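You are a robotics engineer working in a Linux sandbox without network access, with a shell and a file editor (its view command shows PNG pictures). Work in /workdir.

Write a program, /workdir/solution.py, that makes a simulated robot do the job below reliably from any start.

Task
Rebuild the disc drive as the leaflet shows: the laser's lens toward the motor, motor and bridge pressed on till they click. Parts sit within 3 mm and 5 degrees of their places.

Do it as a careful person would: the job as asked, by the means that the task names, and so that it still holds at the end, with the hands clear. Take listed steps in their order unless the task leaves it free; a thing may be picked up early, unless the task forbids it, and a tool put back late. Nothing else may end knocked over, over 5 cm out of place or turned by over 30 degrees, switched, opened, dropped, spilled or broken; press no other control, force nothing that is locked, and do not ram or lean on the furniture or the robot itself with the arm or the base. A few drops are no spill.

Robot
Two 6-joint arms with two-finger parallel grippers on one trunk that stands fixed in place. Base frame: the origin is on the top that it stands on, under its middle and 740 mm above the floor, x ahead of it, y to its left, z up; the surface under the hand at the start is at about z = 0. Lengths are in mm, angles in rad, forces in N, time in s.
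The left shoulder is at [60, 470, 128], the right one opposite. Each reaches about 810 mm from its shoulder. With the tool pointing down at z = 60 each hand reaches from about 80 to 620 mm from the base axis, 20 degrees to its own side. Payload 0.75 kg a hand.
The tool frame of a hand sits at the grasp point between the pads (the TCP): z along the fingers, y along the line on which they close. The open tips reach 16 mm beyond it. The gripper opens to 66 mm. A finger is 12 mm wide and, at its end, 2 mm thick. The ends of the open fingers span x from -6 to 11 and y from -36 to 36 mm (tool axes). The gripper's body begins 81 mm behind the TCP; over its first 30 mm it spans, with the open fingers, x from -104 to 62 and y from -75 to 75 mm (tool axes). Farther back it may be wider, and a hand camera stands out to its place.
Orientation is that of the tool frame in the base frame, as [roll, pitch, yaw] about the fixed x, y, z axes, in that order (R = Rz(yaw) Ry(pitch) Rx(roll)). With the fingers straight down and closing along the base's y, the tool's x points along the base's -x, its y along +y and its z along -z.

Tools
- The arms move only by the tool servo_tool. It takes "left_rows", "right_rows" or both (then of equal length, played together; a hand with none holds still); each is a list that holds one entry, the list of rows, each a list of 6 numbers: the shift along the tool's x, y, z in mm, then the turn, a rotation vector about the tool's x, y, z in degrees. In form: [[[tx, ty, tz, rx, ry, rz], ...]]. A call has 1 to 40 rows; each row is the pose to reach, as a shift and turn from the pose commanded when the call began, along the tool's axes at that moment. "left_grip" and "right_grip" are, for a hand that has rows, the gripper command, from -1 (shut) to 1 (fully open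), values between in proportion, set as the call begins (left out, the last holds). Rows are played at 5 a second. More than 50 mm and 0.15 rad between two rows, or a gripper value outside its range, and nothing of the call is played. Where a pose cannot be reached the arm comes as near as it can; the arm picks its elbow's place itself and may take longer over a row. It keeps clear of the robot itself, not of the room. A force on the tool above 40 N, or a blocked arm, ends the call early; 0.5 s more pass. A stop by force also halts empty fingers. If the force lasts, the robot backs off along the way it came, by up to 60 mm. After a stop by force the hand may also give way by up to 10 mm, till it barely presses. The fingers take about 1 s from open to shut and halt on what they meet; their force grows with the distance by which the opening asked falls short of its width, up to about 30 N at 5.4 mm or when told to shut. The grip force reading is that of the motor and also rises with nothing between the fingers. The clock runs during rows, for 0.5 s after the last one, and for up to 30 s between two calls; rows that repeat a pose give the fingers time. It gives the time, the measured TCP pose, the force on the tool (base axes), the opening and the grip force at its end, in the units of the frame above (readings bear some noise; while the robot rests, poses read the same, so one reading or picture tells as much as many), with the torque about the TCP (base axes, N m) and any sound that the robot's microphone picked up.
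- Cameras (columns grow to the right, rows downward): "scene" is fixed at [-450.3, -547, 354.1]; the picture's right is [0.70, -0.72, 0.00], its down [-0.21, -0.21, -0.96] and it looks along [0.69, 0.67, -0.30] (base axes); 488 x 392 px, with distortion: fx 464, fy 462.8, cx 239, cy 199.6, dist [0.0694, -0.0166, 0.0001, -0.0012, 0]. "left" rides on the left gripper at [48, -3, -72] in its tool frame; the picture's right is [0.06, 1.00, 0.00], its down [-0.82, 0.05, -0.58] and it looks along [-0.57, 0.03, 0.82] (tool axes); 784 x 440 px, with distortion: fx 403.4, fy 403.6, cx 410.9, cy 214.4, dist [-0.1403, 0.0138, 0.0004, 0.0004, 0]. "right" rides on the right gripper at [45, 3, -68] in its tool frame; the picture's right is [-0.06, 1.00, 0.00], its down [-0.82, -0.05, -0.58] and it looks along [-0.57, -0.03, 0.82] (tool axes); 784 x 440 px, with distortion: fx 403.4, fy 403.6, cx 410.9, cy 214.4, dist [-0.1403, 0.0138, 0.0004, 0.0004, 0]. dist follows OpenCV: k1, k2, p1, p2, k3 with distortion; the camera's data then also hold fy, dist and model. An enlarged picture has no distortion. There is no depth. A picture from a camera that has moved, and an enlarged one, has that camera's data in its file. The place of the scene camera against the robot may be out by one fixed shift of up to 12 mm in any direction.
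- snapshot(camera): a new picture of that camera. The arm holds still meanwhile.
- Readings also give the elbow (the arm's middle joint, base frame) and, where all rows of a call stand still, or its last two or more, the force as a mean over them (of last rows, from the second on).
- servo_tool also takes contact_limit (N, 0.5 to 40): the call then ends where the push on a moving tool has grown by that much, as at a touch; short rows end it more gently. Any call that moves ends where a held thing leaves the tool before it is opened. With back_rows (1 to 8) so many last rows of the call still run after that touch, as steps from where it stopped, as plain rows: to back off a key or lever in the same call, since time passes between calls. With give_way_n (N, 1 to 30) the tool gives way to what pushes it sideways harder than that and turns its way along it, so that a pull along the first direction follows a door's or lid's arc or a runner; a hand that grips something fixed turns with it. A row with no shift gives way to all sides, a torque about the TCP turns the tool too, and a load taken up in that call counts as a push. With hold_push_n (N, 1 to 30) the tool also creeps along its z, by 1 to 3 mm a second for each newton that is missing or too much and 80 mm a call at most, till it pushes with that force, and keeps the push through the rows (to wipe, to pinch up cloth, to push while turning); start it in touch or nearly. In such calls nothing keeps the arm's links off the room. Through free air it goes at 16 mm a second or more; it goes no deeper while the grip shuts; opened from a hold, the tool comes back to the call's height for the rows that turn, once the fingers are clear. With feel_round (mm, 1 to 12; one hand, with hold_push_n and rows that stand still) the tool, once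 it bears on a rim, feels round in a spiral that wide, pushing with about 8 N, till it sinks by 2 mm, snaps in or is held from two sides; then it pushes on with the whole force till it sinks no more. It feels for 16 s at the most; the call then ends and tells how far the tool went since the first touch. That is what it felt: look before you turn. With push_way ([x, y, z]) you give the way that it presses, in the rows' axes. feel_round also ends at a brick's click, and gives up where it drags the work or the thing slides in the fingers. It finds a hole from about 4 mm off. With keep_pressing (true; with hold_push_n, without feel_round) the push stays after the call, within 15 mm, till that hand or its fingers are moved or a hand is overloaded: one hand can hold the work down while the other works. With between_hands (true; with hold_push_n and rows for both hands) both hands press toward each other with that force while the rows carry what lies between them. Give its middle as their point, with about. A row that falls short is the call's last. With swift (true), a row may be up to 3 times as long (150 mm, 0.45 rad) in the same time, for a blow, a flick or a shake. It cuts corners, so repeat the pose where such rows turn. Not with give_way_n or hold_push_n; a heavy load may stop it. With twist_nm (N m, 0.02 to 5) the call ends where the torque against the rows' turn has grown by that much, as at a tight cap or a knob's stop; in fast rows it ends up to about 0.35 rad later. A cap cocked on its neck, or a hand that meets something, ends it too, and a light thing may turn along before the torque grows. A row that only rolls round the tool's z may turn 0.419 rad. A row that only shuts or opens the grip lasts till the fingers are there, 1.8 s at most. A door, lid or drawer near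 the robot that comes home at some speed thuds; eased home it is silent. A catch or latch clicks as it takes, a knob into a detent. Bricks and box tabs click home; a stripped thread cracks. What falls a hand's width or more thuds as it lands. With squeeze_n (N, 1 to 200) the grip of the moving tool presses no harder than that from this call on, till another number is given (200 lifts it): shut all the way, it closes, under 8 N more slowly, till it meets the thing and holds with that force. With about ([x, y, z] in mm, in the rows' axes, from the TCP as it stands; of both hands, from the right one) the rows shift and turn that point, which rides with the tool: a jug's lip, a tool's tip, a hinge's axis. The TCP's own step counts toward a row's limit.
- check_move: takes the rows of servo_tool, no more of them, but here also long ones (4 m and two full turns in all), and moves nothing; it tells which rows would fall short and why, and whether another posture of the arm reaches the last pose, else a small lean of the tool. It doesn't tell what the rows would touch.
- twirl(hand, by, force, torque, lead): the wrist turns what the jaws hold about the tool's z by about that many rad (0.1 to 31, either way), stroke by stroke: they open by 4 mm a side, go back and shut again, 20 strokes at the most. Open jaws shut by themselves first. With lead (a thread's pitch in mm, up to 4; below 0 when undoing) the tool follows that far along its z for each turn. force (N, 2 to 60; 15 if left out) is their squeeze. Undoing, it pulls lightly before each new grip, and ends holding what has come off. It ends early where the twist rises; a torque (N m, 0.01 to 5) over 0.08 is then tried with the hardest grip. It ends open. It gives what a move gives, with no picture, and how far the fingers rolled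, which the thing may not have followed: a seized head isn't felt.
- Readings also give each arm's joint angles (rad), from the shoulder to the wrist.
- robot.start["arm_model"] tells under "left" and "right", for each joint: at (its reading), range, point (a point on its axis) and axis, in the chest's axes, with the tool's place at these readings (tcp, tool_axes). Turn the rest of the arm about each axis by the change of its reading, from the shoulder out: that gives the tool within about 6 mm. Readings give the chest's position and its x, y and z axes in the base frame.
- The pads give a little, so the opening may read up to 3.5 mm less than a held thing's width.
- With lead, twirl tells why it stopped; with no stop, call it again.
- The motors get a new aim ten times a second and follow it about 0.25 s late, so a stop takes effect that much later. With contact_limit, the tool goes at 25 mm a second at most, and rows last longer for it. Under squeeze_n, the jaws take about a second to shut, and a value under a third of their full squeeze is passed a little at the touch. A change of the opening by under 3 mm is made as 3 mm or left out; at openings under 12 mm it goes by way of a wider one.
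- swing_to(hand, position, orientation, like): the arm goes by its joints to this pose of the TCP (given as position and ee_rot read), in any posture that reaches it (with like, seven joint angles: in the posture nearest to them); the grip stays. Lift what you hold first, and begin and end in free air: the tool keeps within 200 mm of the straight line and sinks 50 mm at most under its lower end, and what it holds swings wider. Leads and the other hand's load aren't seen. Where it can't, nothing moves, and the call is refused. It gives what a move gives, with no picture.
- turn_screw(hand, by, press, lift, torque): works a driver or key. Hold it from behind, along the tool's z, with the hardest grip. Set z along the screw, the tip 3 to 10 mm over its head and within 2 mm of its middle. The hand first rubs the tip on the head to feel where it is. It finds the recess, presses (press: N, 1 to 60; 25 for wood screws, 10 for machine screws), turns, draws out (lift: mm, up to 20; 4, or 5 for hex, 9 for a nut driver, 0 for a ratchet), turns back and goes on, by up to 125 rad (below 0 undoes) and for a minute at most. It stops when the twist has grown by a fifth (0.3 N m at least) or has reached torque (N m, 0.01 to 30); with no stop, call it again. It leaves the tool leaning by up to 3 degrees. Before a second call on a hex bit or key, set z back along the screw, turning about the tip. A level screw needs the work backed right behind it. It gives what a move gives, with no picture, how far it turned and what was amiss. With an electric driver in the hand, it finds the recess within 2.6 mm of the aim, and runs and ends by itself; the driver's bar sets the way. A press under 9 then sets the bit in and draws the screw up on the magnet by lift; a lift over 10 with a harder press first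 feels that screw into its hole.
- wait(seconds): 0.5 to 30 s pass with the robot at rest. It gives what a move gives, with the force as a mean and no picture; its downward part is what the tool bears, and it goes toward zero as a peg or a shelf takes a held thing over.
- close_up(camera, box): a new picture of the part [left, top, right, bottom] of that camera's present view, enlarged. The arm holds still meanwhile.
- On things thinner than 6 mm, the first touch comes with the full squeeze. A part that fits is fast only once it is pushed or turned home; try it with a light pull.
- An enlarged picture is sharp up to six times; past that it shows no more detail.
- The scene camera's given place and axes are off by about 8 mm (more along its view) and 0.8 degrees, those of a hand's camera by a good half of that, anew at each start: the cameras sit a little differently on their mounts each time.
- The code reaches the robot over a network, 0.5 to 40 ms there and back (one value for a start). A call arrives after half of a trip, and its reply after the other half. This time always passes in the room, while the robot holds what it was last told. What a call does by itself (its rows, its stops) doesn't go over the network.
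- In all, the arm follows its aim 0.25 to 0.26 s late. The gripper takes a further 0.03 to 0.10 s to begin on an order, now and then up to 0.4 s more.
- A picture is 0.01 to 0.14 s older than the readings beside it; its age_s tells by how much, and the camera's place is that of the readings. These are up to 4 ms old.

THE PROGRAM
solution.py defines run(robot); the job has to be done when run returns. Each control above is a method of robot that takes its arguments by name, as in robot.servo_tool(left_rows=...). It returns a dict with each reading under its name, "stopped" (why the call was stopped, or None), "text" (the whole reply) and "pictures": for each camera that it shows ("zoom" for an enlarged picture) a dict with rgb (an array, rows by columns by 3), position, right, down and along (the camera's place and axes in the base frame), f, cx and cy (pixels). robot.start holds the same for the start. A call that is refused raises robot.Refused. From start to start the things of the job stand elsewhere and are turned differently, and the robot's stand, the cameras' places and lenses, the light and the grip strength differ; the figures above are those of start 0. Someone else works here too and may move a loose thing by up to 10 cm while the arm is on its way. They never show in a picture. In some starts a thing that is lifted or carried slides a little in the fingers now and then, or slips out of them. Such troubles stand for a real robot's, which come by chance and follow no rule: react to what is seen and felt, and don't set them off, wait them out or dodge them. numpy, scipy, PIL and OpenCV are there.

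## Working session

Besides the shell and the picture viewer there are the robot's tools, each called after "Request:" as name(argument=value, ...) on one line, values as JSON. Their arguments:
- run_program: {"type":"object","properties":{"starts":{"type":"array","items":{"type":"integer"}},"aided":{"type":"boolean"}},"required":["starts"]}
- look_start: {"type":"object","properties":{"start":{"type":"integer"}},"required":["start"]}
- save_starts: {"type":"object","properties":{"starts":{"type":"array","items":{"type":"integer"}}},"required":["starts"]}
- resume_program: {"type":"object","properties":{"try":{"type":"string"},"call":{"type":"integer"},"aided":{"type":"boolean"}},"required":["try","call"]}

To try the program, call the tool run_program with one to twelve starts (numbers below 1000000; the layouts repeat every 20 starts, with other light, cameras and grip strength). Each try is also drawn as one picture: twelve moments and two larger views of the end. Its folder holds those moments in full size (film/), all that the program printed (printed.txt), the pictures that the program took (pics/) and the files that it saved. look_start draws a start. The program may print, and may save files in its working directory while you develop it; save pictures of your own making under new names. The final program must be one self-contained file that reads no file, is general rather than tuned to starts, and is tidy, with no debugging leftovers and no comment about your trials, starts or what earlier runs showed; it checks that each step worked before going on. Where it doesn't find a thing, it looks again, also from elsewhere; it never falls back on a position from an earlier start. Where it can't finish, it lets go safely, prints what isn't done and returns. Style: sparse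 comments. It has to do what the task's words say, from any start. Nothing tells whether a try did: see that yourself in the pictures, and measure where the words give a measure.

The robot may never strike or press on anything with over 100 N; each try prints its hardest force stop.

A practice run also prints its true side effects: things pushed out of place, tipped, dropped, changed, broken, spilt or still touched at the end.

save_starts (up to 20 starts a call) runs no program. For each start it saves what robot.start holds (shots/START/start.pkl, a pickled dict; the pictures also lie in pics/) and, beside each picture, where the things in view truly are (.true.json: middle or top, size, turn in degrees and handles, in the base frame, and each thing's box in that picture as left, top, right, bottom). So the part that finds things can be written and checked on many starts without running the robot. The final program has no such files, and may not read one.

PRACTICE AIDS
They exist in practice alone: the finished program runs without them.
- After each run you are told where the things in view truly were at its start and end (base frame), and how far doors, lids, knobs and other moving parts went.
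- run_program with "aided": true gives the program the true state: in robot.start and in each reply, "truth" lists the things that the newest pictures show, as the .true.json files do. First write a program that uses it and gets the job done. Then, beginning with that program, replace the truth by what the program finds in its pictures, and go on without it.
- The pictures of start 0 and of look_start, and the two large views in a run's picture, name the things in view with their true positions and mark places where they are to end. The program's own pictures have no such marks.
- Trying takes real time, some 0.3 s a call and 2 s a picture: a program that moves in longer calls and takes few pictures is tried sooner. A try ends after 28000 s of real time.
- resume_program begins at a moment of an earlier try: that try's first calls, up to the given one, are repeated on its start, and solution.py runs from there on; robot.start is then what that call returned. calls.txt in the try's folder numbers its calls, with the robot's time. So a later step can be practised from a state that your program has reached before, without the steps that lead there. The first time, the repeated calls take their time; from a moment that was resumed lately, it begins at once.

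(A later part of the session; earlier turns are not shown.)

```bash
cd /workdir; cat src/e_world.py
```

```text
from d_hand import *

# ---------------------------------------------------------------- finding things

AREA = (-320, 230, -490, 430)
LEAFLET_FOOT, LEAFLET_SLOPE, LEAFLET_WIDTH, LEAFLET_HEIGHT = 167.0, 193 / 265, 420.0, 265.0


class Thing:
    def __init__(self, kind, T, quality=0.0):
        self.kind, self.T, self.quality = kind, T, quality
        self.merit = self.edges = self.colours = self.shown = 0.0
        self.seat, self.failures = None, 0

    def middle(self):
        return apply(self.T, self.kind.shape.centre)

    def cloud(self):
        return apply(self.T, self.kind.shape.cloud)


def in_chassis(P):
    return (np.abs(P[..., :2]) < [88, 98]).all(-1)


def better(*things):
    return max(things, key=lambda t: t.quality)


def upended(kind, T):
    return T @ pose(rot([np.pi, 0, 0]), 2 * kind.shape.centre)


def levelled(kind, T):
    """For a round part, the same pose with its y axis level; the right way up if both ends are alike."""
    if kind is DAMPER and T[2, 2] < 0:
        T = upended(kind, T)
    if kind.period == 0 and tilt(T) > 3:
        T = T @ pose(about_z(np.arctan2(T[2, 1], T[2, 0])))
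    return T


def rests(kind, upright):
    """Orientations in which a part may be found."""
    if upright:
        return [spin(a) for a in ([0] if kind.round else range(0, 360, 10 if kind.large else 15))]
    if kind.large:
        along, across = np.eye(3)[np.argsort(-np.ptp(kind.shape.cloud, axis=0))[:2]]
        slopes = [(roll, 0) for roll in (0, 22, -22, 44, -44, 66, -66)] + [(roll, pitch) for roll in (0, 25, -25) for pitch in (14, -14)]
        return [spin(a) @ rot(np.radians(pitch) * across) @ rot(np.radians(roll) * along) for a in range(0, 360, 8) for roll, pitch in slopes]
    tipped = lambda way, angle: spin(way) @ about_y(np.radians(angle))
    if kind.round:
        angles = (30, 90) if kind is DAMPER else (12, 24, 36, 48, 65, 90, 115, 135)
        return [tipped(w, a) for a in angles for w in range(0, 360, 15)] + [tipped(0, 180)]
    return ([tipped(w, 24) @ spin(a) for w in range(0, 360, 60) for a in range(0, 360, 20)] + [tipped(w, 180) for w in range(0, 360, 20)]
            + [tipped(w, 90) @ spin(a) for w in range(0, 360, 20) for a in range(0, 360, 90)])


class World:
    """What is known of the things on the bench."""

    def __init__(self):
        self.things = []
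        self.duds, self.hints = [], {}
        self.leaflet_ends = (-320.0, 320.0)

    def others(self, thing):
        return [t for t in self.things if t is not thing]

    def decoys(self, kind, without=None):
        """What could be mistaken for a part: the known ones of its kind, and the leaflet, strip by strip."""
        strips = self.leaflet()
        return ([t.cloud() for t in self.others(without) if t.kind is kind and (t.seat or t.quality > 0.55)]
                + list(np.hstack([strips[:-1], strips[1:]])))

    def ground(self, P, without=None):
        """The height of the table, the fixture or a fitted part under each point."""
        above = np.c_[np.reshape(P, (-1, 3))[:, :2], np.full(np.size(P) // 3, 200.0)]
        drop = np.minimum(BENCH.cast(above, -UP)[1], 200)
        for thing in self.others(without):
            if thing.seat:
                local = apply(inv(thing.T), above)
                bored = np.any([np.hypot(*(local[:, :2] - bore[:2]).T) < bore[2] for bore in thing.kind.shape.bores], axis=0)
                drop = np.minimum(drop, np.where(bored, local[:, 2], thing.kind.shape.cast(local, -thing.T[2, :3])[1]))
        return 200 - drop

    def leaflet(self):
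        z, y = np.meshgrid(np.linspace(0, LEAFLET_HEIGHT, 19), np.linspace(*self.leaflet_ends, 31))
        return np.dstack([LEAFLET_FOOT + LEAFLET_SLOPE * z, y, z])

    def trim_leaflet(self, view):
        """The leaflet ends where the table shows behind its foot."""
        y, z = np.meshgrid(np.arange(*self.leaflet_ends, 10), [20, 30, 40.0])
        green = view.picture.paints(apply(view.back, np.dstack([LEAFLET_FOOT + LEAFLET_SLOPE * z, y, z])))[..., TABLE]
        bare = y[0, green.min(0) > 0.7]
        ends = bare[bare < 0].max(initial=self.leaflet_ends[0]), bare[bare > 0].min(initial=self.leaflet_ends[1])
        if ends[1] - ends[0] > LEAFLET_WIDTH - 15:
            self.leaflet_ends = ends

    def spots(self, view, kind, inside):
        """Places in the picture that have about a part's colours and size, the likeliest first."""
        cell, level = 2.5, 10 + kind.shape.centre[2]
        if not hasattr(view, "plan"):
            x, y = np.meshgrid(np.arange(*AREA[:2], cell), np.arange(*AREA[2:], cell), indexing="ij")
            view.floor = np.dstack([x, y, np.full_like(x, 15)])
            view.plan = view.picture.paints(apply(view.back, view.floor))
        paints = np.unique(kind.shape.paint)
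        blob = np.zeros(view.plan.shape[:2], np.float32)
        bare = view.blanked(self.decoys(kind)).shows(view.floor, 1).reshape(blob.shape)
        for group, size in [(paints, kind.size)] + [([p], kind.size / 2) for p in paints if p == ORANGE]:
            seen = np.minimum(view.plan[..., group].sum(-1), bare).astype(np.float32)
            inner, outer = (cv2.GaussianBlur(seen, (0, 0), k * size / cell) for k in (0.45, 1.5))
            blob = np.maximum(blob, inner - outer)
        peaks = (blob > 0.22) & (blob >= cv2.dilate(blob, np.ones((int(kind.size / cell) * 2 + 1,) * 2)))
        P = view.floor[peaks][np.argsort(-blob[peaks])]
        eye = view.camera[:3, 3]
        P = eye + (P - eye) * (level - eye[2]) / (15 - eye[2])
        return P[(inside | ~in_chassis(P)) & (np.linalg.norm(P - eye, axis=1) < 520)]

    def rested(self, view, kind, T, level):
        """T moved along the line of sight until the part lies on that level."""
        ray = apply(T, kind.shape.centre) - view.camera[:3, 3]
        return pose(T[:3, :3], T[:3, 3] + ray * (level - apply(T, kind.shape.cloud)[:, 2].min()) / ray[2])

    def judge(self, view, kind, T, prior, others, thorough=False):
        """Fits a part from a guess (bench frame). Its quality counts both edges and colours."""
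        guess, prior = view.back @ T, turned(prior, view.back)
        fits = [refine(view.picture, kind.shape, G, G, prior, others, (9, 5, 3, 1.8)) for G in kind.phases(guess)]
        if thorough:
            guess = guess if kind.period == 360 else fittest(fits).T
            fits.append(locate(view.picture, kind.shape, guess, prior, 14, others, 2, kind.depths))
        fit = fittest(fits)
        if fit.count < 20:
            return Thing(kind, T)
        thing = Thing(kind, levelled(kind, view.camera @ fit.T))
        thing.merit, thing.edges, thing.colours = fit.merit, fit.score, max(match(view.picture, kind.shape, [fit.T], 0)[0][0], 0)
        colours = max(thing.colours, np.interp(thing.colours, [0.1, 0.24], [0, 0.5]) * kind.large)
        thing.shown = fit.count / len(Outline(view.picture, kind.shape, fit.T, whole=True).P)
        lowest, under = thing.cloud()[:, 2].min(), self.ground(thing.cloud()[::9])
        astray = max(min(under.min(), FLOOR) - lowest, lowest - under.max()) - view.height_doubt - 3
        thing.quality = (thing.edges * np.sqrt(colours) * min(thing.shown / (0.5 if kind.large else 0.8), 1) - np.clip(0.03 * astray, 0, 0.15)
                         - np.interp(tilt(thing.T), [6, 12, 90, 180], [0, 0.04, 0.08, 0.2]))
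        return thing

    def concealed(self, thing, eye):
        """Whether the chassis or a fitted part hides much of a thing from that place."""
        P = thing.cloud()[::7]
        screens = [(CHASSIS, np.eye(4))] + [(t.kind.shape, inv(t.T)) for t in self.others(thing) if t.seat]
        return np.any([shape.hides(apply(T, P), apply(T, eye), -1.0) for shape, T in screens], axis=0).mean() > 0.45

    def hiders(self, view, without=None):
        return view.occluders(t for t in self.others(without) if t.seat) + [(CHASSIS, view.back, -1.0)]

    def recognise(self, view, kind, spot, reach, without=None, passes=(True, False)):
        """The part of that kind that best explains the picture within reach of the spot: upright, or else tipped."""
        view, others = view.blanked(self.decoys(kind, without)), self.hiders(view, without)
        best = Thing(kind, pose(p=spot))
        if apply(view.back, spot)[2] < 40:
            return best
        for upright in passes:
            poses = [view.back @ pose(R, spot - R @ kind.shape.centre) for R in rests(kind, upright)]
            count, guesses = (1 if kind.round else 3) if upright else 5, []
            if upright or not kind.large:
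                guesses = [T for score, T in match(view.picture, kind.shape, poses, reach)[:count] if score > 0.2]
                if kind.large:
                    guesses = [match(view.picture, kind.shape, [T @ pose(spin(a)) for a in range(-6, 7, 2)], 8)[0][1] for T in guesses]
            poses = [G for T in poses for G in kind.phases(T)[::2]]
            if in_chassis(spot) or (kind.large and not upright):
                guesses += [T for score, T in sweep(view.picture, kind.shape, poses, reach)[:count] if score > 0.5]
            if guesses and not kind.large:
                shift = np.r_[apply(guesses[0], kind.shape.centre) - apply(view.back, spot), 0, 0, 0]
                guesses += [T for _, T in sweep(view.picture, kind.shape, [moved(T, shift) for T in poses], 5)[:1 if upright else 8]]
            for T in (view.camera @ T for T in guesses):
                around = apply(T, kind.shape.centre) + kind.size * np.array([[0, 0, 0], [1, 0, 0], [-1, 0, 0], [0, 1, 0], [0, -1, 0]])
                levels = np.unique(self.ground(around, without).round())[:3]
                for level in np.unique(np.r_[levels, [STANDS] * kind.large]) if upright or in_chassis(spot) else levels[:1]:
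                    prior = belief([6, 6, view.height_doubt + 0.7], [1, 1, 10]) if upright else belief([6, 6, 4], 15)
                    best = better(best, self.judge(view, kind, self.rested(view, kind, T, level), prior, others))
            if kind.large and best.edges > 0.3 and best.quality < 0.62:
                best = better(best, self.slid(view, best, others))
            if kind.period == 360 and best.quality > 0.15:
                best = better(best, self.judge(view, kind, best.T, belief(5, 4), others, thorough=True))
            if best.quality > (0.58 if kind.large else 0.7):
                break
        return best

    def slid(self, view, thing, others):
        """A long part looks much the same when shifted along its length or turned end for end, so those are tried too."""
        kind = thing.kind
        length = np.ptp(kind.shape.cloud, axis=0)[:2]
        along, prior = np.eye(3)[np.argmax(length)], turned(belief(4, 3), view.back)
        guesses = [view.back @ thing.T @ pose(spin(a), d * along) for a in (0, 180) for d in np.arange(-0.3, 0.31, 0.04) * length.max()]
        fit = fittest(refine(view.picture, kind.shape, G, G, prior, others, (10, 5, 2)) for G in guesses)
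        return self.judge(view, kind, view.camera @ fit.T, belief(4, 3), others)

    def settled(self, view, thing, without=None):
        """A slight tilt is hard to see, so a part that fits about as well lying level is taken to be level."""
        kind, T = thing.kind, thing.T
        if tilt(T) > 10:
            return thing
        R = onto(T[:3, 2], UP) @ T[:3, :3]
        level = pose(R, thing.middle() - R @ kind.shape.centre)
        floors = self.ground(thing.cloud()[::3], without)
        floor = floors[np.argmin(np.abs(floors - level[2, 3]))]
        doubt = view.height_doubt if abs(floor - level[2, 3]) < 4 + view.height_doubt else None
        level = self.judge(view, kind, self.rested(view, kind, level, floor) if doubt else level,
                           belief([4, 4, doubt or 4], [0.4, 0.4, 5]), self.hiders(view, without), thorough=True)
        return level if level.merit > thing.merit - 0.07 else thing

    def review(self, view, without=None):
        """Forgets the loose parts that are plainly no longer where they were."""
        for thing in self.others(without):
            if thing.seat or not view.shows(thing.cloud()[::5], 10).all() or np.linalg.norm(thing.middle() - view.camera[:3, 3]) > 400:
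                continue
            outline, bare = (Outline(view.picture, thing.kind.shape, view.back @ thing.T, hiders) for hiders in (
                view.occluders(self.others(thing)) + [(CHASSIS, view.back, 0.0)], ()))
            if len(outline.P) > 0.8 * len(bare.P) and match(view.picture, thing.kind.shape, [view.back @ thing.T], 10)[0][0] < 0.15:
                note("gone", thing.kind.name, describe(thing))  #dev
                self.things.remove(thing)

    def notice(self, view, inside=False):
        """Adds the missing parts that the picture shows."""
        self.trim_leaflet(view)
        for upright in (True, False):
            for kind in self.missing():
                spots = [(spot, 45 if kind.large else 18 if in_chassis(spot) else 8)
                         for spot in self.spots(view, kind, inside)[:kind.count + (4 if upright else 2)]]
                if kind in self.hints and view.shows(self.hints[kind], 20).all():
                    spots.insert(0, (self.hints[kind], 60))
                for spot, reach in spots:
                    if reach < 60 and any(not t.seat and t.quality > (0.55 if upright else 0.45) and self.covers(t, spot) for t in self.things):
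                        continue
                    thing = self.recognise(view, kind, spot, reach, passes=[upright])
                    if thing.quality > 0.3: note("  spot", kind.name, spot.round(), describe(thing))  #dev
                    duds = sum(k is kind and np.linalg.norm(thing.middle() - p) < 15 for k, p in self.duds)
                    if thing.quality > (0.32 if inside else 0.38) + 0.2 * duds:
                        self.add(self.settled(view, thing))

    @staticmethod
    def covers(thing, point):
        local = np.abs(apply(inv(thing.T), point) - thing.kind.shape.centre)
        return (local < np.ptp(thing.kind.shape.cloud, axis=0) / 2 + 5).all()

    def add(self, thing):
        rivals = [t for t in self.things if self.covers(t, thing.middle()) or self.covers(thing, t.middle())]
        rivals = [t for t in rivals if not t.seat or t.kind is thing.kind]
        if any(t.seat or t.quality >= thing.quality for t in rivals):
            return
        self.things = [t for t in self.things if t not in rivals] + [thing]
        same = sorted((t for t in self.things if t.kind is thing.kind), key=lambda t: (not t.seat, -t.quality))
        self.things = [t for t in self.things if t not in same[thing.kind.count:]]

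    def missing(self, least=0.5):
        return [k for k in sorted(KINDS, key=lambda k: not k.large) if sum(t.kind is k and (t.quality > least or bool(t.seat)) for t in self.things) < k.count]


def describe(t):  #dev
    return "%s yaw %.1f tilt %.1f q %.2f (e %.2f m %.2f c %.2f s %.2f)" % (t.T[:3, 3].round(1), np.degrees(np.arctan2(t.T[1, 0], t.T[0, 0])), tilt(t.T), t.quality, t.edges, t.merit, t.colours, getattr(t, "shown", 1))  #dev
```

```bash
cd /workdir; cat src/g_job.py
```

```text
from f_plan import *

# ---------------------------------------------------------------- the job

NUDGES = [(0, 0), (0, 0), (0, 0), (-1.3, 0), (0, -1.3), (1.3, 0), (0, 1.3)]
HARDEST_PRESS = 35.0


class Load:
    """A part in the fingers, at G in the tool frame."""

    def __init__(self, thing, G, width):
        self.thing, self.kind, self.G, self.width = thing, thing.kind, G, width
        self.origin, self.score, self.attitude = thing.T, 0.65, G[:3, :3]


def misplacement(kind, T, goal):
    """How far a part is from its goal: sideways, upward (mm), and its turn (degrees)."""
    x = gap(T, goal)
    return np.hypot(*x[:2]), x[2], tilt(T) if kind.round else np.degrees(np.linalg.norm(x[3:]))


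class Job:
    def __init__(self, robot):
        self.hands = [Hand(robot, side) for side in ("left", "right")]
        self.world = World()
        self.seats = leaflet_steps()
        self.hand, self.load = None, None
        self.survey = Survey(self.world, np.array([-40.0, -90.0]), 300)

    # ---- moving and looking

    def park(self, hand):
        x, y, z = PARKS[hand.side]
        T = pose(downward(np.degrees(np.arctan2(y - hand.shoulder[1], x - hand.shoulder[0]))), (x, y, z))
        if hand.sightings:
            hand.follow(Space(self.world, hand).way(hand.model(hand.joints(T), hand.x) @ inv(hand.mount), hand.opening))
        else:
            hand.glide([T])

    def use(self, hand):
        if self.hand not in (None, hand):
            self.park(self.hand)
        self.hand = hand

    def travel(self, T, opening=None):
        hand, load = self.hand, self.load
        if opening and opening < hand.opening - 3:
            hand.grip(opening, 2)
        space = Space(self.world, hand, load and load.thing)
        path = space.way(T, hand.opening, load and box_planes(load.kind, load.G), 28.0 if load else 38.0)
        if load: inject(self, path)  #dev
        if not hand.follow(path):
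            note("stopped", hand.stopped)  #dev
            self.check_load()
            hand.glide([raised(hand.read, 25)])
            raise Trouble("the arm was stopped on its way")
        self.check_load()
        if opening and opening > hand.opening + 3:
            hand.grip(opening, 2)

    def check_load(self):
        if self.load and self.hand.opening < self.load.width - 6.5:
            raise Dropped("the %s left the fingers" % self.load.kind.name)

    def look(self):
        load = self.load
        return self.hand.look(self.world.others(load and load.thing), load and (load.kind, load.G))

    def scan(self, T, inside=False):
        self.travel(T, 66)
        view = self.look()
        self.world.review(view)
        self.world.notice(view, inside)
        self.survey.saw(view)

    def calibrate(self, hand):
        """Finds the chassis, then views it from other sides to learn how this arm's readings are off."""
        self.use(hand)
        inward = -60.0 if hand.side == "left" else 60.0
        for shift in ((0, 0), (60, 0), (-60, 0), (0, 60), (0, -60)):
            hand.glide([hand.reading(hand.viewpoint(np.array([*shift, 10.0]), downward(inward, 8), 330, 18))])
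            view = self.look()
            if view.anchored:
                break
        else:
            raise Trouble("the chassis was not found")
        self.world.trim_leaflet(view)
        for turn, lean, distance in ((-55, 5, 260), (70, 8, 230)):
            target = np.array([0, -inward, 10])
            views = [hand.viewpoint(target, downward(inward + np.sign(inward) * k * turn, lean), distance) for k in (1, 0.6, 0.3)]
            space = Space(self.world, hand)
            for T in views:
                if np.isfinite(space.strain(T)) and space.clearance(T, 66) > 30:
                    self.scan(T)
                    break

    def search(self, wanted, views, inside=False, hands=None):
        """Looks at what has not been seen yet until wanted() holds."""
        for _ in range(views):
            if wanted():
                break
            gain, hand, T = self.survey.next_view(hands or self.hands, self.hand)
            note("search", round(gain, 1), hand and hand.side, hand and T[:3, 3].round(), [k.name for k in self.world.missing()])  #dev
            if hand is None:
                break
            self.use(hand)
            try:
                self.scan(T, inside)
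            except Trouble:
                hand.bar(T)

    def loose(self, kind):
        return [t for t in self.world.things if t.kind is kind and not t.seat]

    def lose(self, thing, spread):
        """The thing is somewhere round where it was."""
        if thing in self.world.things:
            self.world.things.remove(thing)
        self.survey = Survey(self.world, thing.middle(), spread)
        self.world.hints[thing.kind] = np.r_[thing.middle()[:2], 22]

    def find(self, kind):
        self.search(lambda: any(t.quality > 0.42 for t in self.loose(kind)), 12, inside=True)
        if not self.loose(kind):
            self.survey, self.world.duds = Survey(self.world, np.zeros(3), 250), []
            raise Gone("no %s was found" % kind.name)
        return min(self.loose(kind), key=lambda t: (t.quality < 0.5, t.failures, tilt(t.T) > 15, np.linalg.norm(t.middle())))

    # ---- taking

    def plan(self, thing, seat, keep=None, stay=0.0):
        """A plan to the seat if there is a fair one, else to a free place on the board."""
        def cheapest(goals, leans, makeshift):
            return plan_carry(self.world, self.hands, thing, goals, self.hand, styles(thing.kind, leans, makeshift), keep, stay)
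        plan = cheapest(seat_goals(seat), LEANS, False) if tilt(thing.T) < 55 else Plan(np.inf)
        if plan.cost > 15:
            leans = (0, 20, -20, 35, -35, 50, -50, 58, -58) + ((80, -80, 110, -110, 145, -145, 180) if tilt(thing.T) > 60 else ())
            other = cheapest(resting_goals(self.world, thing), leans, True)
            if other.cost + 8 < plan.cost:
                plan, seat = other, None
        if plan.hand is None:
            raise Trouble("the %s can't be reached" % thing.kind.name)
        plan.seat = seat
        note("plan", plan.hand.side, "cost %.1f" % plan.cost, "seat" if seat else "rest", "tool", plan.pick[:3, 3].round(), plan.pick[:3, 2].round(2), plan.pick[:3, 0].round(2))  #dev
        return plan

    def inspect(self, thing, reach):
        """A close look at a loose thing; False if it is not there."""
        view, world = self.look(), self.world
        seen = world.recognise(view, thing.kind, thing.middle(), reach, thing)
        if seen.quality < 0.6:
            seen = better(seen, world.judge(view, thing.kind, thing.T, belief(4, 5), world.hiders(view, thing), thorough=True))
        seen = world.settled(view, seen, thing)
        note("inspect", thing.kind.name, describe(seen), "moved", (seen.middle() - thing.middle()).round(1))  #dev
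        if seen.quality > 0.36 or seen.edges > np.interp(seen.colours, [0.07, 0.08, 0.4], [1, 0.66, 0.55]):
            thing.T, thing.quality = seen.T, max(seen.quality, 0.51)
            world.review(view, thing)
            return True
        if thing.quality > 0.5 and thing.failures < 3 and world.concealed(thing, view.camera[:3, 3]):
            return True
        world.duds.append((thing.kind, thing.middle()))
        self.lose(thing, 110)
        world.notice(view)
        self.survey.saw(view)
        return False

    def approach(self, thing, seat):
        """Brings a hand over the thing, with a plan that rests on a close look."""
        plan = self.plan(thing, seat)
        for k in range(8):
            self.use(plan.hand)
            over = backed(plan.pick, 45)
            try:
                self.travel(over, open_for(plan.width))
            except NoWay:
                self.hand.bar(plan.pick, 0.2)
                plan = self.plan(thing, seat)
                continue
            if not self.inspect(thing, 35 if thing.kind.large else 20):
                raise Gone("the %s is not where it was seen" % thing.kind.name)
            width, plan = plan.width, self.plan(thing, seat, plan.pick, 2.0 + k * k)
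            x = gap(backed(plan.pick, 45), over)
            if plan.hand is self.hand and plan.width == width and np.linalg.norm(x[:3]) < 14 and np.linalg.norm(x[3:]) < 0.15:
                if self.hand.allows([self.hand.posture(plan.pick)]):
                    return plan
                self.hand.bar(plan.pick)
                plan = self.plan(thing, seat)
        raise Trouble("the %s could not be approached" % thing.kind.name)

    def take(self, thing, plan):
        hand, kind = self.hand, thing.kind
        hand.glide([hand.reading(backed(plan.pick, d)) for d in (28, 16)], 10.0)
        hand.glide([hand.reading(plan.pick)], 4.0, learn=False, contact_limit=14)
        for corrections in range(3):
            miss = gap(hand.tool(), plan.pick)[:3]
            note("take miss", miss.round(1), hand.stopped, hand.force)  #dev
            if corrections == 2 or hand.stopped or (miss[2] < 1.5 and np.hypot(*miss[:2]) < 1.5):
                break
            hand.carry_on(np.r_[-miss, 0, 0, 0], 4.0)
        if hand.force[2] > 9:
            hand.bear(-1.0, TIP)
        if miss[2] < 4:
            G = inv(hand.tool()) @ plan.held
            hand.grip(0, 8, squeeze_n=kind.squeeze)
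            note("gripped", hand.opening, hand.grip_force)  #dev
            if plan.width - 6 < hand.opening < plan.width + 3:
                G[1, 3] -= apply(G, kind.shape.centre)[1]
                self.load = Load(thing, G, plan.width)
                hand.glide([hand.reading(raised(hand.tool(), 14))], 6.0)
                return self.check_load()
            hand.grip(open_for(plan.width), squeeze_n=200)
        hand.glide([backed(hand.read, 30)], 10.0)
        raise Trouble("the fingers missed the %s" % kind.name)

    # ---- putting

    def sight_load(self, view):
        """Finds the part in the fingers, where it may have slid or swung, and gives its pose on the bench."""
        hand, load, kind = self.hand, self.load, self.load.kind
        shape, to_camera = kind.shape, inv(hand.mount)
        prior = turned(belief([2.5, 0.7, 2.5], [1.5, 4, 6 if kind.round else 1.5]), to_camera)
        depths = (0,) if kind.round else kind.depths
        fit = fittest(locate(view.picture, shape, G, prior, 16, (), 2, depths) for G in kind.phases(to_camera @ load.G))
        if fit.score < load.score - 0.1:
            swings = [pose(about_y(np.radians(a)), TIP + [0, 0, sunk]) @ pose(p=-TIP) for sunk in (0, 5) for a in (
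                range(-24, 25, 6) if kind.large else range(-96, 97, 12))]
            other = fittest(locate(view.picture, shape, to_camera @ swing @ load.G, prior / 2, 30, (), 1) for swing in swings)
            other = fittest(locate(view.picture, shape, G, prior, 6, (), 1, depths) for G in kind.phases(other.T))
            fit = other if other.merit > fit.merit + 0.05 else fit
        still = fittest(refine(view.picture, shape, G, G, belief(0.3, 0.5), (), (3, 1.8)) for G in kind.phases(to_camera @ load.G))
        if still.score > fit.score - 0.01:
            fit = still
        elif fit.score > 0.35:
            # A slight tilt is hard to see, so the part is taken to have kept its attitude if that fits about as well.
            R = to_camera[:3, :3] @ load.attitude
            kept = pose(onto(fit.T[:3, 2], R[:, 2]) @ fit.T[:3, :3] if kind.round else R, fit.T[:3, 3])
            kept = refine(view.picture, shape, fit.T, kept, belief(2.5, 0.8), (), (3, 1.8))
            if kept.score > fit.score - 0.03:
                fit = kept
            else:
                load.attitude = (hand.mount @ fit.T)[:3, :3]
        note("in hand", load.kind.name, "score %.2f m %.2f n %d" % (fit.score, fit.merit, fit.count), "change", (gap(hand.mount @ fit.T, load.G) * [1, 1, 1, 57, 57, 57]).round(1), "open", hand.opening, view.anchored)  #dev
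        NOTES.append(("hand", len(LOG) - 1, load.kind.name, fit.T, view.camera, fit.score, hand.mount, hand.opening))  #dev
        if fit.score > 0.35:
            load.G = hand.mount @ fit.T
        load.score = max(fit.score, 0.5)
        return hand.tool() @ load.G

    def sight_seat(self, view, seat):
        """Where the seat is in this view: the part that carries it has some play."""
        if seat.base:
            base, guess = seat.base, view.back @ seat.base.T
            hiders = self.world.hiders(view, base.part) + [(self.load.kind.shape, inv(self.hand.mount) @ self.load.G, 1.0)]
            fit = refine(view.picture, base.kind.shape, guess, guess, turned(belief([0.8, 0.8, 0.4], 0.4), view.back), hiders, (7, 4, 2.5, 1.8))
            note("base", round(fit.score, 2), fit.count, (gap(view.camera @ fit.T, base.T) * [1, 1, 1, 57, 57, 57]).round(1))  #dev
            if fit.score > 0.5 and fit.count > 50:
                return view.camera @ fit.T @ inv(base.T) @ seat.T
        return seat.T

    def aim(self, goal, height):
        """The tool pose that holds the load so high over the goal; a round part keeps its turn and a slight tilt."""
        load = self.load
        if load.kind.round:
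            M = self.hand.tool() @ load.G
            righting = unit(np.cross(M[:3, 2], UP)) * np.radians(max(tilt(M) - 1.5, 0))
            goal = pose(rot(righting) @ M[:3, :3], goal[:3, 3])
        return raised(goal, height) @ inv(load.G)

    def line_up(self, seat, height, nudge, tightness):
        """Brings the load straight over its seat; tightness is what the plan took the pose at the seat to cost."""
        hand, kind = self.hand, seat.kind
        space, blind, bumps = Space(self.world, hand, self.load.thing), 0, 0
        for k in range(6):
            view = self.look()
            blind = 0 if view.anchored else blind + 1
            if blind == 3 or bumps == 2:
                raise Trouble("the %s could not be lined up" % kind.name)
            M = self.sight_load(view)
            goal = pose(p=(*nudge, 0)) @ self.sight_seat(view, seat)
            aside, up, turn = misplacement(kind, M, goal)
            note("line up", (M[:3, 3] - goal[:3, 3]).round(1), "turn %.1f" % turn)  #dev
            if tilt(M) > 30 or space.cost(self.aim(goal, 0), loosened(self.load.width), 4, 45) > tightness + 15:
                raise Trouble("the %s has shifted in the fingers" % kind.name)
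            slack = 1 + 0.2 * k
            if aside < 0.7 * slack and abs(up - height) < 3 and turn < (0.6 if kind.large else 3.0) * slack and k and not blind:
                break
            if not hand.land(hand.reading(self.aim(goal, height))):
                note("bump", hand.stopped, hand.force)  #dev
                bumps += 1
                hand.glide([raised(hand.read, 8)], 5.0)
            self.check_load()

    def lower(self, seat, height):
        """Goes straight down with the load; True if it has then sunk into its seat about so far."""
        hand = self.hand
        drop = (hand.tool() @ self.load.G)[2, 3] - seat.T[2, 3] - height
        if drop > 0:
            hand.carry_on(gap(hand.reading(raised(hand.tool(), -drop)), hand.read), 2.5, contact_limit=18)
        elif height > 0:
            return True
        self.check_load()
        M = self.sight_load(self.look())
        aside, up, turn = misplacement(seat.kind, M, seat.T)
        note("lowered to", height, (M[:3, 3] - seat.T[:3, 3]).round(1), "turn %.1f" % turn, "force", hand.force, hand.stopped and hand.stopped[:20])  #dev
        return aside < 2.8 and up < max(height + 4, 3.5 if seat.clicks else 0)

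    def clicked(self):
        return bool(self.hand.sounds) and self.hand.sounds[-1] != "pop"

    def press(self):
        """Presses down harder and harder until it clicks."""
        hand = self.hand
        middle, top, force = self.load.G[:3, 3], hand.tool()[2, 3], 3.0
        while not self.clicked() and hand.force[2] < HARDEST_PRESS and force < 60 and hand.tool()[2, 3] > top - 7 and not hand.stopped:
            force += np.clip((HARDEST_PRESS - hand.force[2]) / 3, 2, 4)
            hand.bear(force, middle)
            note("press", round(force), round(hand.tool()[2, 3] - top, 1), hand.force, hand.stopped)  #dev
        return self.clicked()

    def insert(self, seat, tightness):
        hand, unclicked = self.hand, 0
        hand.sounds = []
        for k, nudge in enumerate(NUDGES):
            self.line_up(seat, seat.depth + 3.5, nudge, tightness)
            if k:
                hand.feel(min(seat.kind.squeeze, 7), 2.5)
                self.check_load()
            if (seat.depth < 10 or self.lower(seat, seat.depth - 8)) and self.lower(seat, -1.5):
                hand.stopped = None
                if not seat.clicks or self.press():
                    return
                unclicked += 1
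            hand.glide([hand.reading(raised(hand.tool(), seat.T[2, 3] + seat.depth + 8 - (hand.tool() @ self.load.G)[2, 3]))], 5.0)
            self.check_load()
            if unclicked == 2:
                raise Trouble("the %s would not click" % seat.kind.name)
        raise Trouble("the %s would not go in" % seat.kind.name)

    def release(self):
        hand, load = self.hand, self.load
        hand.bear(0.0, TIP)
        load.thing.T, space = hand.tool() @ load.G, Space(self.world, hand, load.thing)
        hand.grip(max(open_for(load.width), loosened(load.width), key=lambda w: min(space.clearance(hand.tool(), w), 3)), 4, squeeze_n=200)
        self.load = None
        clear = raised(hand.tool(), 24)
        hand.glide([hand.reading(clear), hand.reading(backed(clear, 20))], np.array([8.0, 14.0]))

    def put_down(self, goal):
        """Sets the load down on a free place."""
        hand, load = self.hand, self.load
        cloud = load.kind.shape.cloud
        floor = apply(goal, cloud)[:, 2].min()
        self.travel(raised(goal, 16) @ inv(load.G))
        lowest = apply(self.sight_load(self.look()), cloud)[:, 2].min()
        hand.glide([hand.reading(raised(hand.tool(), floor + 0.5 - lowest))], 4.0, learn=False, contact_limit=14)
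        self.release()
        self.inspect(load.thing, 25)

    def sits(self, view, seat, thing):
        seen = self.world.judge(view, seat.kind, seat.T, belief([2, 2, 1.5], [1.5, 1.5, 4]), self.world.hiders(view, thing), thorough=True)
        aside, up, turn = misplacement(seat.kind, seen.T, seat.T)
        note("verify", seat.kind.name, describe(seen), "off", (seen.T[:3, 3] - seat.T[:3, 3]).round(1))  #dev
        NOTES.append(("seat", len(LOG) - 1, seat.kind.name, view.back @ seen.T, view.camera, seen.quality, self.hand.mount, self.hand.opening))  #dev
        return seen.edges > 0.5 and seen.colours > 0.05 and aside < 2.5 and up < 2.5 and turn < (4 if seat.kind.large else 8)

    def fit(self, seat):
        thing = self.find(seat.kind)
        thing.failures += 1
        plan = self.approach(thing, seat)
        self.take(thing, plan)
        if not plan.seat:
            thing.failures -= 1
            return self.put_down(plan.goal)
        place = plan.goal @ inv(self.load.G)
        self.travel(raised(place, seat.depth + 12))
        self.insert(seat, min(Space(self.world, self.hand, thing).cost(place, loosened(plan.width), 4, 45), 30))
        self.release()
        if not self.sits(self.look(), seat, thing) or (seat.clicks and not self.clicked()):
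            self.inspect(thing, 20)
            raise Trouble("the %s does not sit right" % seat.kind.name)
        thing.T, thing.seat, seat.part = seat.T, seat, thing

    def rid(self):
        """Sets the load down where it came from or on another free place."""
        hand, load = self.hand, self.load
        space, grip = Space(self.world, hand, load.thing), inv(load.G)
        goals = resting_goals(self.world, load.thing)(grip)
        if not in_chassis(load.origin[:3, 3]) and tilt(hand.tool() @ load.G) < 30 and tilt(load.origin) < 3:
            goals.append((-2.0, load.origin))
        costs = np.array([extra + space.cost(goal @ grip, loosened(load.width), 4, 45) for extra, goal in goals])
        for k in np.argsort(costs)[:4]:
            try:
                if self.load and np.isfinite(costs[k]):
                    self.put_down(goals[k][1])
            except Dropped:
                return
            except Trouble as trouble:
                print("trouble:", trouble)

    def recover(self, trouble):
        """Leaves the hand empty and in free air."""
        print("trouble:", trouble)
        hand, load = self.hand, self.load
        if not isinstance(trouble, Gone):
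            hand.faults += 1
        if load and not isinstance(trouble, Dropped):
            self.rid()
        if self.load:
            load.thing.T = hand.tool() @ load.G
            self.load = None
            self.lose(load.thing, 130)
            hand.grip(loosened(load.width), 3, squeeze_n=200)
            hand.glide([raised(hand.read, 30)], 10.0)

    def prepare(self):
        left, right = self.hands
        self.park(right)
        self.calibrate(left)
        self.search(lambda: not {DECK, BRIDGE, CLAMP} & set(self.world.missing(0.42)), 2, hands=[left])
        self.calibrate(right)
        self.search(lambda: not self.world.missing(0.42), 7)
        for t in self.world.things: note("known", t.kind.name, describe(t))  #dev

    def notice_pops(self):
        """A pop tells that the part last pressed on has come off again."""
        pressed = [seat for seat in self.seats if seat.clicks and seat.part]
        for hand in self.hands:
            if pressed and hand.sounds[-1:] == ["pop"]:
                pressed[-1].part.seat, pressed[-1].part = None, None
            hand.sounds = []

    def assemble(self):
        tries = {seat: 0 for seat in self.seats}
        while True:
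            seat = next((seat for seat in self.seats if not seat.part), None)
            if seat is None or tries[seat] == 10:
                return
            if not tries[seat]: checkpoint(self, seat)  #dev
            if sum(tries.values()) - sum(t > 0 for t in tries.values()) > 12: return  #dev
            for hand in self.hands:
                hand.faults *= tries[seat] > 0
            tries[seat] += 1
            try:
                self.fit(seat)
            except Trouble as trouble:
                self.recover(trouble)
            self.notice_pops()

    def finish(self):
        """Takes the hand clear and tells what is not done."""
        try:
            self.use(None)
        except Trouble:
            self.hand.glide([raised(self.hand.read, 40)])
        undone = [seat.kind.name for seat in self.seats if not seat.part]
        print("not fitted: " + ", ".join(undone) if undone else "the drive is rebuilt")


def run(robot):
    job = Job(robot)
    if RESUME: job = restored(robot)  #dev
    try:
        if RESUME: job.prepare = lambda: None  #dev
        job.prepare()
        job.assemble()
    except Trouble as trouble:
        print("trouble:", trouble)
    job.finish()
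```

```bash
cd /workdir; cat src/f_plan.py
```

```text
from e_world import *

# ---------------------------------------------------------------- planning

LEANS = (0, 10, -10, 17, -17, 24, -24, 31, -31, 38, -38)
ROOMY = 7.0
ELBOW_LIMIT = 520.0
PARKS = {"left": (330, 340, 230), "right": (230, -400, 250)}
CORNERS = np.array([(x, y, z) for x0, x1, y1, z in ((25, 80, 27, -56), (-104, 62, 75, -81)) for x in (x0, x1) for y in (-y1, y1)], float)


def column(middle, radius, bottom, top):
    a, z = np.meshgrid(np.arange(0, 2 * np.pi, 9 / radius), np.arange(top, bottom - 1, -16))
    return np.c_[middle[0] + radius * np.cos(a.ravel()), middle[1] + radius * np.sin(a.ravel()), z.ravel()]


def thinned(P, cell=2.5):
    return P[np.unique(np.floor(P / cell) @ [1e6, 1e3, 1], return_index=True)[1]]


def box_planes(kind, G):
    """The box round a part that lies at G, as half spaces."""
    normals = np.vstack([G[:3, :3].T, -G[:3, :3].T])
    return np.c_[normals, (apply(G, kind.shape.cloud) @ normals.T).max(0)]


def depth_in(solids, P):
    """About how far the nearest point is outside the convex solids."""
    if not len(P):
        return 99.0
    return float((np.tensordot(P, solids[..., :3], (1, 2)) - solids[..., 3]).max(2).min())


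def grip_pose(yaw, lean, tip):
    """The tool's pose in the frame of the part that it holds."""
    R = downward(yaw, lean)
    beyond = 2.5 * (70 < abs(lean) < 120)
    return pose(R, (tip + 5 * np.sin(np.radians(abs(lean)))) * UP - R @ (TIP - beyond * UP))


def spanned(kind, grip, width):
    """The width that the fingers close on, which may be a rim's; 0 if they would only just catch that rim."""
    P = apply(inv(grip), kind.shape.cloud)
    outside = np.max([P[:, 2] - 16, P[:, 0] + 0.2 * P[:, 2] - 10.9, 0.365 * P[:, 2] - P[:, 0] - 7.9], axis=0)
    least, most = (2 * np.abs(P[outside < margin, 1]).max(initial=width / 2) for margin in (-3, 1))
    return width if most < width + 3 else least * (most < least + 3)


def backed(T, distance):
    return T @ pose(p=(0, 0, -distance))


class Plan:
    """A way to carry a part: the tool's pose at the pick, the part's pose once the fingers have shut, and its pose at the other end."""

    def __init__(self, cost, hand=None, width=0, pick=None, held=None, goal=None):
        self.cost, self.hand, self.width, self.pick, self.held, self.goal = cost, hand, width, pick, held, goal


class Space:
    """The room that a hand has, with one thing left out."""

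    def __init__(self, world, hand, without=None):
        self.world, self.hand, self.without = world, hand, without
        base = hand.from_base()
        self.shoulder = apply(base, hand.shoulder)
        self.mast = apply(base, np.zeros(3))
        idle = apply(base, PARKS["right" if hand.side == "left" else "left"])
        clouds = [BENCH.cloud[BENCH.cloud[:, 2] > 9], *world.leaflet(), column(self.mast, 60, 0, 420), column(self.shoulder, 50, 80, 220),
                  column(self.shoulder, 110, 0, 80), column(idle, 90, idle[2] + 60, idle[2] + 250)]
        self.cloud = thinned(np.vstack(clouds + [t.cloud() for t in world.others(without)]))

    def clearance(self, T, opening, stroke=0.0, load=None, cloud=None):
        """Millimetres between the hand, with its load, and anything else."""
        cloud = self.cloud if cloud is None else cloud
        P = (cloud - T[:3, 3]) @ T[:3, :3]
        P = P[(np.abs(P - [-10, 0, -50]) < [130, 110, 130]).all(1)]
        solids = hand_solids(opening, stroke)
        folded = np.c_[P[:, 0], np.abs(P[:, 1]), P[:, 2]]
        near = (np.abs(P[:, :2]) < [60, 80]).all(1)
        room = min(depth_in(solids[:2], folded[near]), depth_in(solids[2:], folded[P[:, 2] < -30]) - 4, apply(T, CORNERS)[:, 2].min() - 12)
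        return room if load is None else min(room, depth_in(load[None], P))

    def footing(self, T, opening, stroke):
        """The height of the fingertips over what is under them."""
        tips = apply(T, [(x, s * (opening / 2 + y), 16) for x in (-4.5, 10.2) for s in SIDES for y in (4.2, -stroke)])
        return (tips[:, 2] - self.world.ground(tips, self.without)).min()

    def cramped(self, q):
        """Whether the forearm is at the mast, or the elbow at the wall on the left."""
        elbow, wrist, _ = self.hand.links(q + self.hand.offsets(q, self.hand.x))
        return np.hypot(*np.linspace(elbow, wrist, 5)[:, :2].T).min() < 115 or apply(self.hand.from_base(), elbow)[1] > ELBOW_LIMIT

    def strain(self, T):
        """How awkward a pose is for the arm; infinite if it is out of reach or the arm has no room."""
        q = self.hand.posture(T)
        if q is None or self.cramped(q) or any((np.abs(q - barred) < width).all() for barred, width in self.hand.barred):
            return np.inf
        margin = np.minimum(q - LOWEST, HIGHEST - q)
        return 12 * np.maximum(0.2 - margin, 0).sum() + 6 * max(1.1 - q[2], 0) + 0.3 * abs(q[5])

    def cost(self, T, opening, stroke, headroom):
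        """Grows as a pose gets tight or awkward."""
        strain = self.strain(T)
        if np.isfinite(strain):
            strain = max(strain, self.strain(raised(T, headroom)) - 1)
        if not np.isfinite(strain):
            return np.inf
        room = self.clearance(T, opening, stroke)
        footing = self.footing(T, opening, stroke)
        return strain + max(ROOMY - room, 0) + 6 * max(1 - room, 0) + 2 * max(2 - footing, 0) + 6 * max(-footing, 0)

    def admits(self, T):
        """Close to the shoulder the room is hard to foresee, so the robot is asked."""
        inward = (self.shoulder - T[:3, 3]) * [1, 1, 0]
        if np.linalg.norm(inward) > 240:
            return True
        q = self.hand.posture(pose(T[:3, :3], T[:3, 3] + 4 * unit(inward) - 2 * UP))
        if q is None or not self.hand.gets_to(q):
            self.hand.bar(T, 0.08)
            return False
        return True

    def ascent(self, E, height):
        """Stops that take the fingertips from E up to that height: straight up as far as the arm reaches, then drawing in or out."""
        rise = max(height + 16 - E[2, 3], 0)
        top, inward = raised(E, rise), unit((self.shoulder - E[:3, 3]) * [1, 1, 0])
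        if rise == 0 or self.hand.posture(top) is not None:
            return [top]
        lower = [raised(E, z) for z in np.arange(rise - 10, 0, -10)]
        drawn = [pose(top[:3, :3], top[:3, 3] + d * inward) for d in (25, -25, 50, -50, 80, -80, 120)]
        lower, drawn = ([S for S in stops if self.hand.posture(S) is not None][:1] for stops in (lower, drawn))
        return (lower or [E]) + drawn

    def way(self, T, opening, load=None, pace=35.0):
        """Joint places that lead to T: straight up, across at the lowest safe height, and straight down."""
        hand, here = self.hand, self.hand.tool()
        far = np.linalg.norm((T - here)[:2, 3])
        hub = self.shoulder + 330 * unit(-self.shoulder * [1, 1, 0] + [100, 0, 0])
        hub = pose(downward(np.degrees(np.arctan2(*(hub - self.shoulder)[1::-1]))), hub)
        plain = [(h, []) for h in (0, 50, 70, 90, 115, 150)] + [(h, [hub]) for h in (110, 160, 210)]
        detours = [(h, [pose(p=120 * spin(a)[0]) @ end]) for h in (55, 85) for end in (T, here) for a in range(0, 360, 45)]
        best, most = None, -4.0
        for k, (height, vias) in enumerate(plain + detours):
            if k >= len(plain) and most > 1:
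                break
            if height == 0 and far > 25 and min(here[2, 3], T[2, 3]) < 62:
                continue
            middle = [raised(via, height + 16 - via[2, 3]) for via in vias]
            postures = [hand.posture(S) for S in self.ascent(here, height) + middle + self.ascent(T, height)[::-1] + [T]]
            if any(q is None for q in postures[1:]):
                continue
            stops = [hand.read if q is None else hand.forward(q) for q in postures]
            across = hand.route(stops[1:-1], 20.0, start=stops[0])
            if any(((q < LOWEST - 0.04) | (q > HIGHEST + 0.04)).any() or self.cramped(q) for q in across[4:]):
                continue
            room = min(self.clearance(hand.model(q, hand.x) @ inv(hand.mount), opening, 0, load) for q in across)
            if room > most:
                path = hand.route(stops, np.minimum(pace, [18.0] + [pace] * (len(stops) - 2) + [18.0]))
                if hand.allows(path):
                    best, most = path, room
            if most > (14 if far > 25 else 1):
                break
        if best is None:
            hand.bar(T)
            raise NoWay("there is no free way")
        return best


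def grips(kind):
    """(yaw in the part's frame, width) of each way to close on a part."""
    if kind.round:
        return [(yaw, kind.grips[0][1]) for yaw in range(0, 360, 15)]
    return [(way + turn, width) for way, width in kind.grips for turn in (90, 270)]


def styles(kind, leans, makeshift):
    """(cost, lean, fingertip height, skew, shift along the part), the plainest first. A skewed grip rights the part as it shuts."""
    tips, rim = list(zip((0, 0.7, 4), kind.tips))[:2 + makeshift], [(1.0, kind.rim - 5)]
    shifts = (0, 14, -14, 26, -26) if kind.large and makeshift else (0,)
    skews = (0, 12, -12, 24, -24) if makeshift else (0, 12, -12)
    return sorted((0.09 * abs(lean) + extra + 4 * bool(skew) + 0.15 * abs(skew) + 0.15 * abs(shift), lean, tip, skew, shift)
                  for lean in leans for extra, tip in tips + rim * (abs(lean) > 70) for skew in skews for shift in shifts)


def open_for(width):
    return min(width + 14, 66)


def loosened(width):
    return min(width + 7, 64)


def plan_carry(world, hands, thing, goals, active, styles, keep=None, stay=0.0):
    """The cheapest way to carry a thing to one of the goals. goals(grip in the part's frame) gives (extra cost, pose) pairs.
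    keep is a tool pose that the hand in use is already near, and stay what it costs to leave it."""
    kind, best = thing.kind, Plan(np.inf)
    own = thinned(thing.cloud())
    frames = [thing.T] + [upended(kind, thing.T)] * int(kind is DAMPER and tilt(thing.T) > 55)
    for hand in sorted(hands, key=lambda h: h is not active):
        space = Space(world, hand, thing)
        for base, lean, tip, skew, shift in styles:
            base += (1.0 + stay) * (hand is not active) + 2.0 * hand.faults
            if base >= best.cost:
                break
            picks, rolled = [], pose(rot([np.radians(skew), 0, 0]), TIP) @ pose(p=-TIP)
            for frame in frames:
                for yaw, width in grips(kind):
                    grip = pose(p=shift * spin(yaw)[:, 0]) @ grip_pose(yaw, lean, tip)
                    T = frame @ grip @ rolled
                    cost = base + 12 * abs(T[2, 1]) * (0.3 if skew else 1)
                    if keep is not None and hand is active:
                        cost += stay * min(np.linalg.norm(gap(T, keep) * [0.01, 0.01, 0, 1, 1, 1]) * 4, 1)
                    if cost >= best.cost or T[2, 2] > -0.7 or hand.posture(backed(T, 45)) is None:
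                        continue
                    width = spanned(kind, grip, width) if abs(lean) > 45 else width
                    opening = open_for(width)
                    cost += space.cost(T, opening, (opening - width) / 2, 40)
                    if width and cost < best.cost and space.clearance(T, opening, cloud=own) > 0.5:
                        over = backed(T, 45)
                        cost += 2 * max(ROOMY - space.clearance(over, opening), 0)
                        cost += 12 * (in_chassis(thing.middle()) and world.concealed(thing, (over @ hand.mount)[:3, 3]))
                        picks.append((cost, width, grip, T))
            picks = (pick for pick in sorted(picks, key=lambda p: p[0]) if pick[0] < best.cost and space.admits(pick[-1]))
            for cost, width, grip, T in islice(picks, 1 if kind.round and tilt(thing.T) < 10 else 6):
                for extra, goal in goals(grip):
                    if cost + extra < best.cost:
                        place = goal @ grip
                        total = cost + extra + space.cost(place, loosened(width), 4, 45) + 0.25 * np.linalg.norm(gap(place, T)[3:])
                        if total < best.cost:
                            best = Plan(total, hand, width, T, T @ inv(grip), goal)
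    return best


def seat_goals(seat):
    turns = range(0, 360, 15) if seat.kind.round else [0]
    return lambda grip: [(0.0, seat.T @ pose(spin(a))) for a in turns]


def resting_goals(world, thing):
    """Free places on the board, with the part as near upright as the grip allows."""
    kind = thing.kind
    x, y = np.meshgrid(np.arange(-110.0, 111, 20), np.arange(-310.0, 311, 20))
    spots = np.c_[x.ravel(), y.ravel()]
    taken = np.vstack([BENCH.cloud[BENCH.cloud[:, 2] > 9]] + [t.cloud() for t in world.others(thing)])[::4, :2]
    room = np.linalg.norm(spots[:, None] - taken, axis=2).min(1) - kind.shape.radius
    room[in_chassis(spots)] = -99
    worth = np.minimum(room, 45) - 0.08 * np.linalg.norm(spots - [-20, np.copysign(200, thing.T[1, 3])], axis=1)
    spots = spots[np.argsort(-worth)[:2]]

    def goals(grip):
        found = []
        for lean in (0, 20, -20, 34, -34):
            for yaw in range(0, 360, 30):
                R = downward(yaw, lean) @ grip[:3, :3].T
                slope = tilt(pose(R))
                rights = slope < 33 or slope < tilt(thing.T) - 45
                if rights or abs(slope - tilt(thing.T)) < 15:
                    cost, low = 0.06 * abs(lean) + (0.1 * slope if rights else 25), (kind.shape.cloud @ R[2]).min()
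                    found += [(cost + 0.4 * k, pose(R, np.r_[spot - (R @ kind.shape.centre)[:2], 8 - low])) for k, spot in enumerate(spots)]
        return sorted(found, key=lambda pair: pair[0])[:48]
    return goals


class Survey:
    """Chooses views that show what has not been seen yet, nearest to a place first."""

    def __init__(self, world, focus, spread):
        x, y = np.meshgrid(np.arange(*AREA[:2], 25.0), np.arange(*AREA[2:], 25.0))
        self.world, self.P = world, np.c_[x.ravel(), y.ravel(), np.full(x.size, 12.0)]
        behind = (self.P[:, 0] > LEAFLET_FOOT) & (np.abs(self.P[:, 1]) < 130)
        self.worth = ~behind / (1 + (np.linalg.norm(self.P[:, :2] - focus[:2], axis=1) / spread) ** 4)

    def shown(self, picture, camera):
        C = apply(inv(camera), self.P)
        ray = self.P - camera[:3, 3]
        far = np.linalg.norm(ray, axis=1)
        return picture.shows(C, 22) * np.clip((480 - far) / 100, 0, 1) * np.clip((-ray[:, 2] / far - 0.5) / 0.2, 0, 1)

    def saw(self, view):
        self.worth *= 1 - 0.9 * self.shown(view.picture, view.camera)

    def next_view(self, hands, active):
        best = (0.0, None, None)
        chosen = np.argsort(-self.worth)[:120]
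        targets = thinned(self.P[chosen], 70)
        for hand in hands:
            space, views = Space(self.world, hand), []
            for target in targets:
                outward = np.degrees(np.arctan2(*(target - space.shoulder)[1::-1]))
                for turn in (0, 50, -50, 100, -100, 160):
                    for lean in (-14, 8):
                        T = hand.viewpoint(target, downward(outward + turn, lean), 270, 14)
                        gain = self.worth @ self.shown(hand.open_picture, T @ hand.mount)
                        views.append((gain * (1.0 if hand is active else 0.6) * (1 - abs(turn) / 900), T))
            for gain, T in sorted(views, key=lambda pair: -pair[0]):
                if gain <= best[0]:
                    break
                if space.strain(T) < 4 and space.clearance(T, 66) > 25:
                    best = (gain, hand, T)
        return best
```

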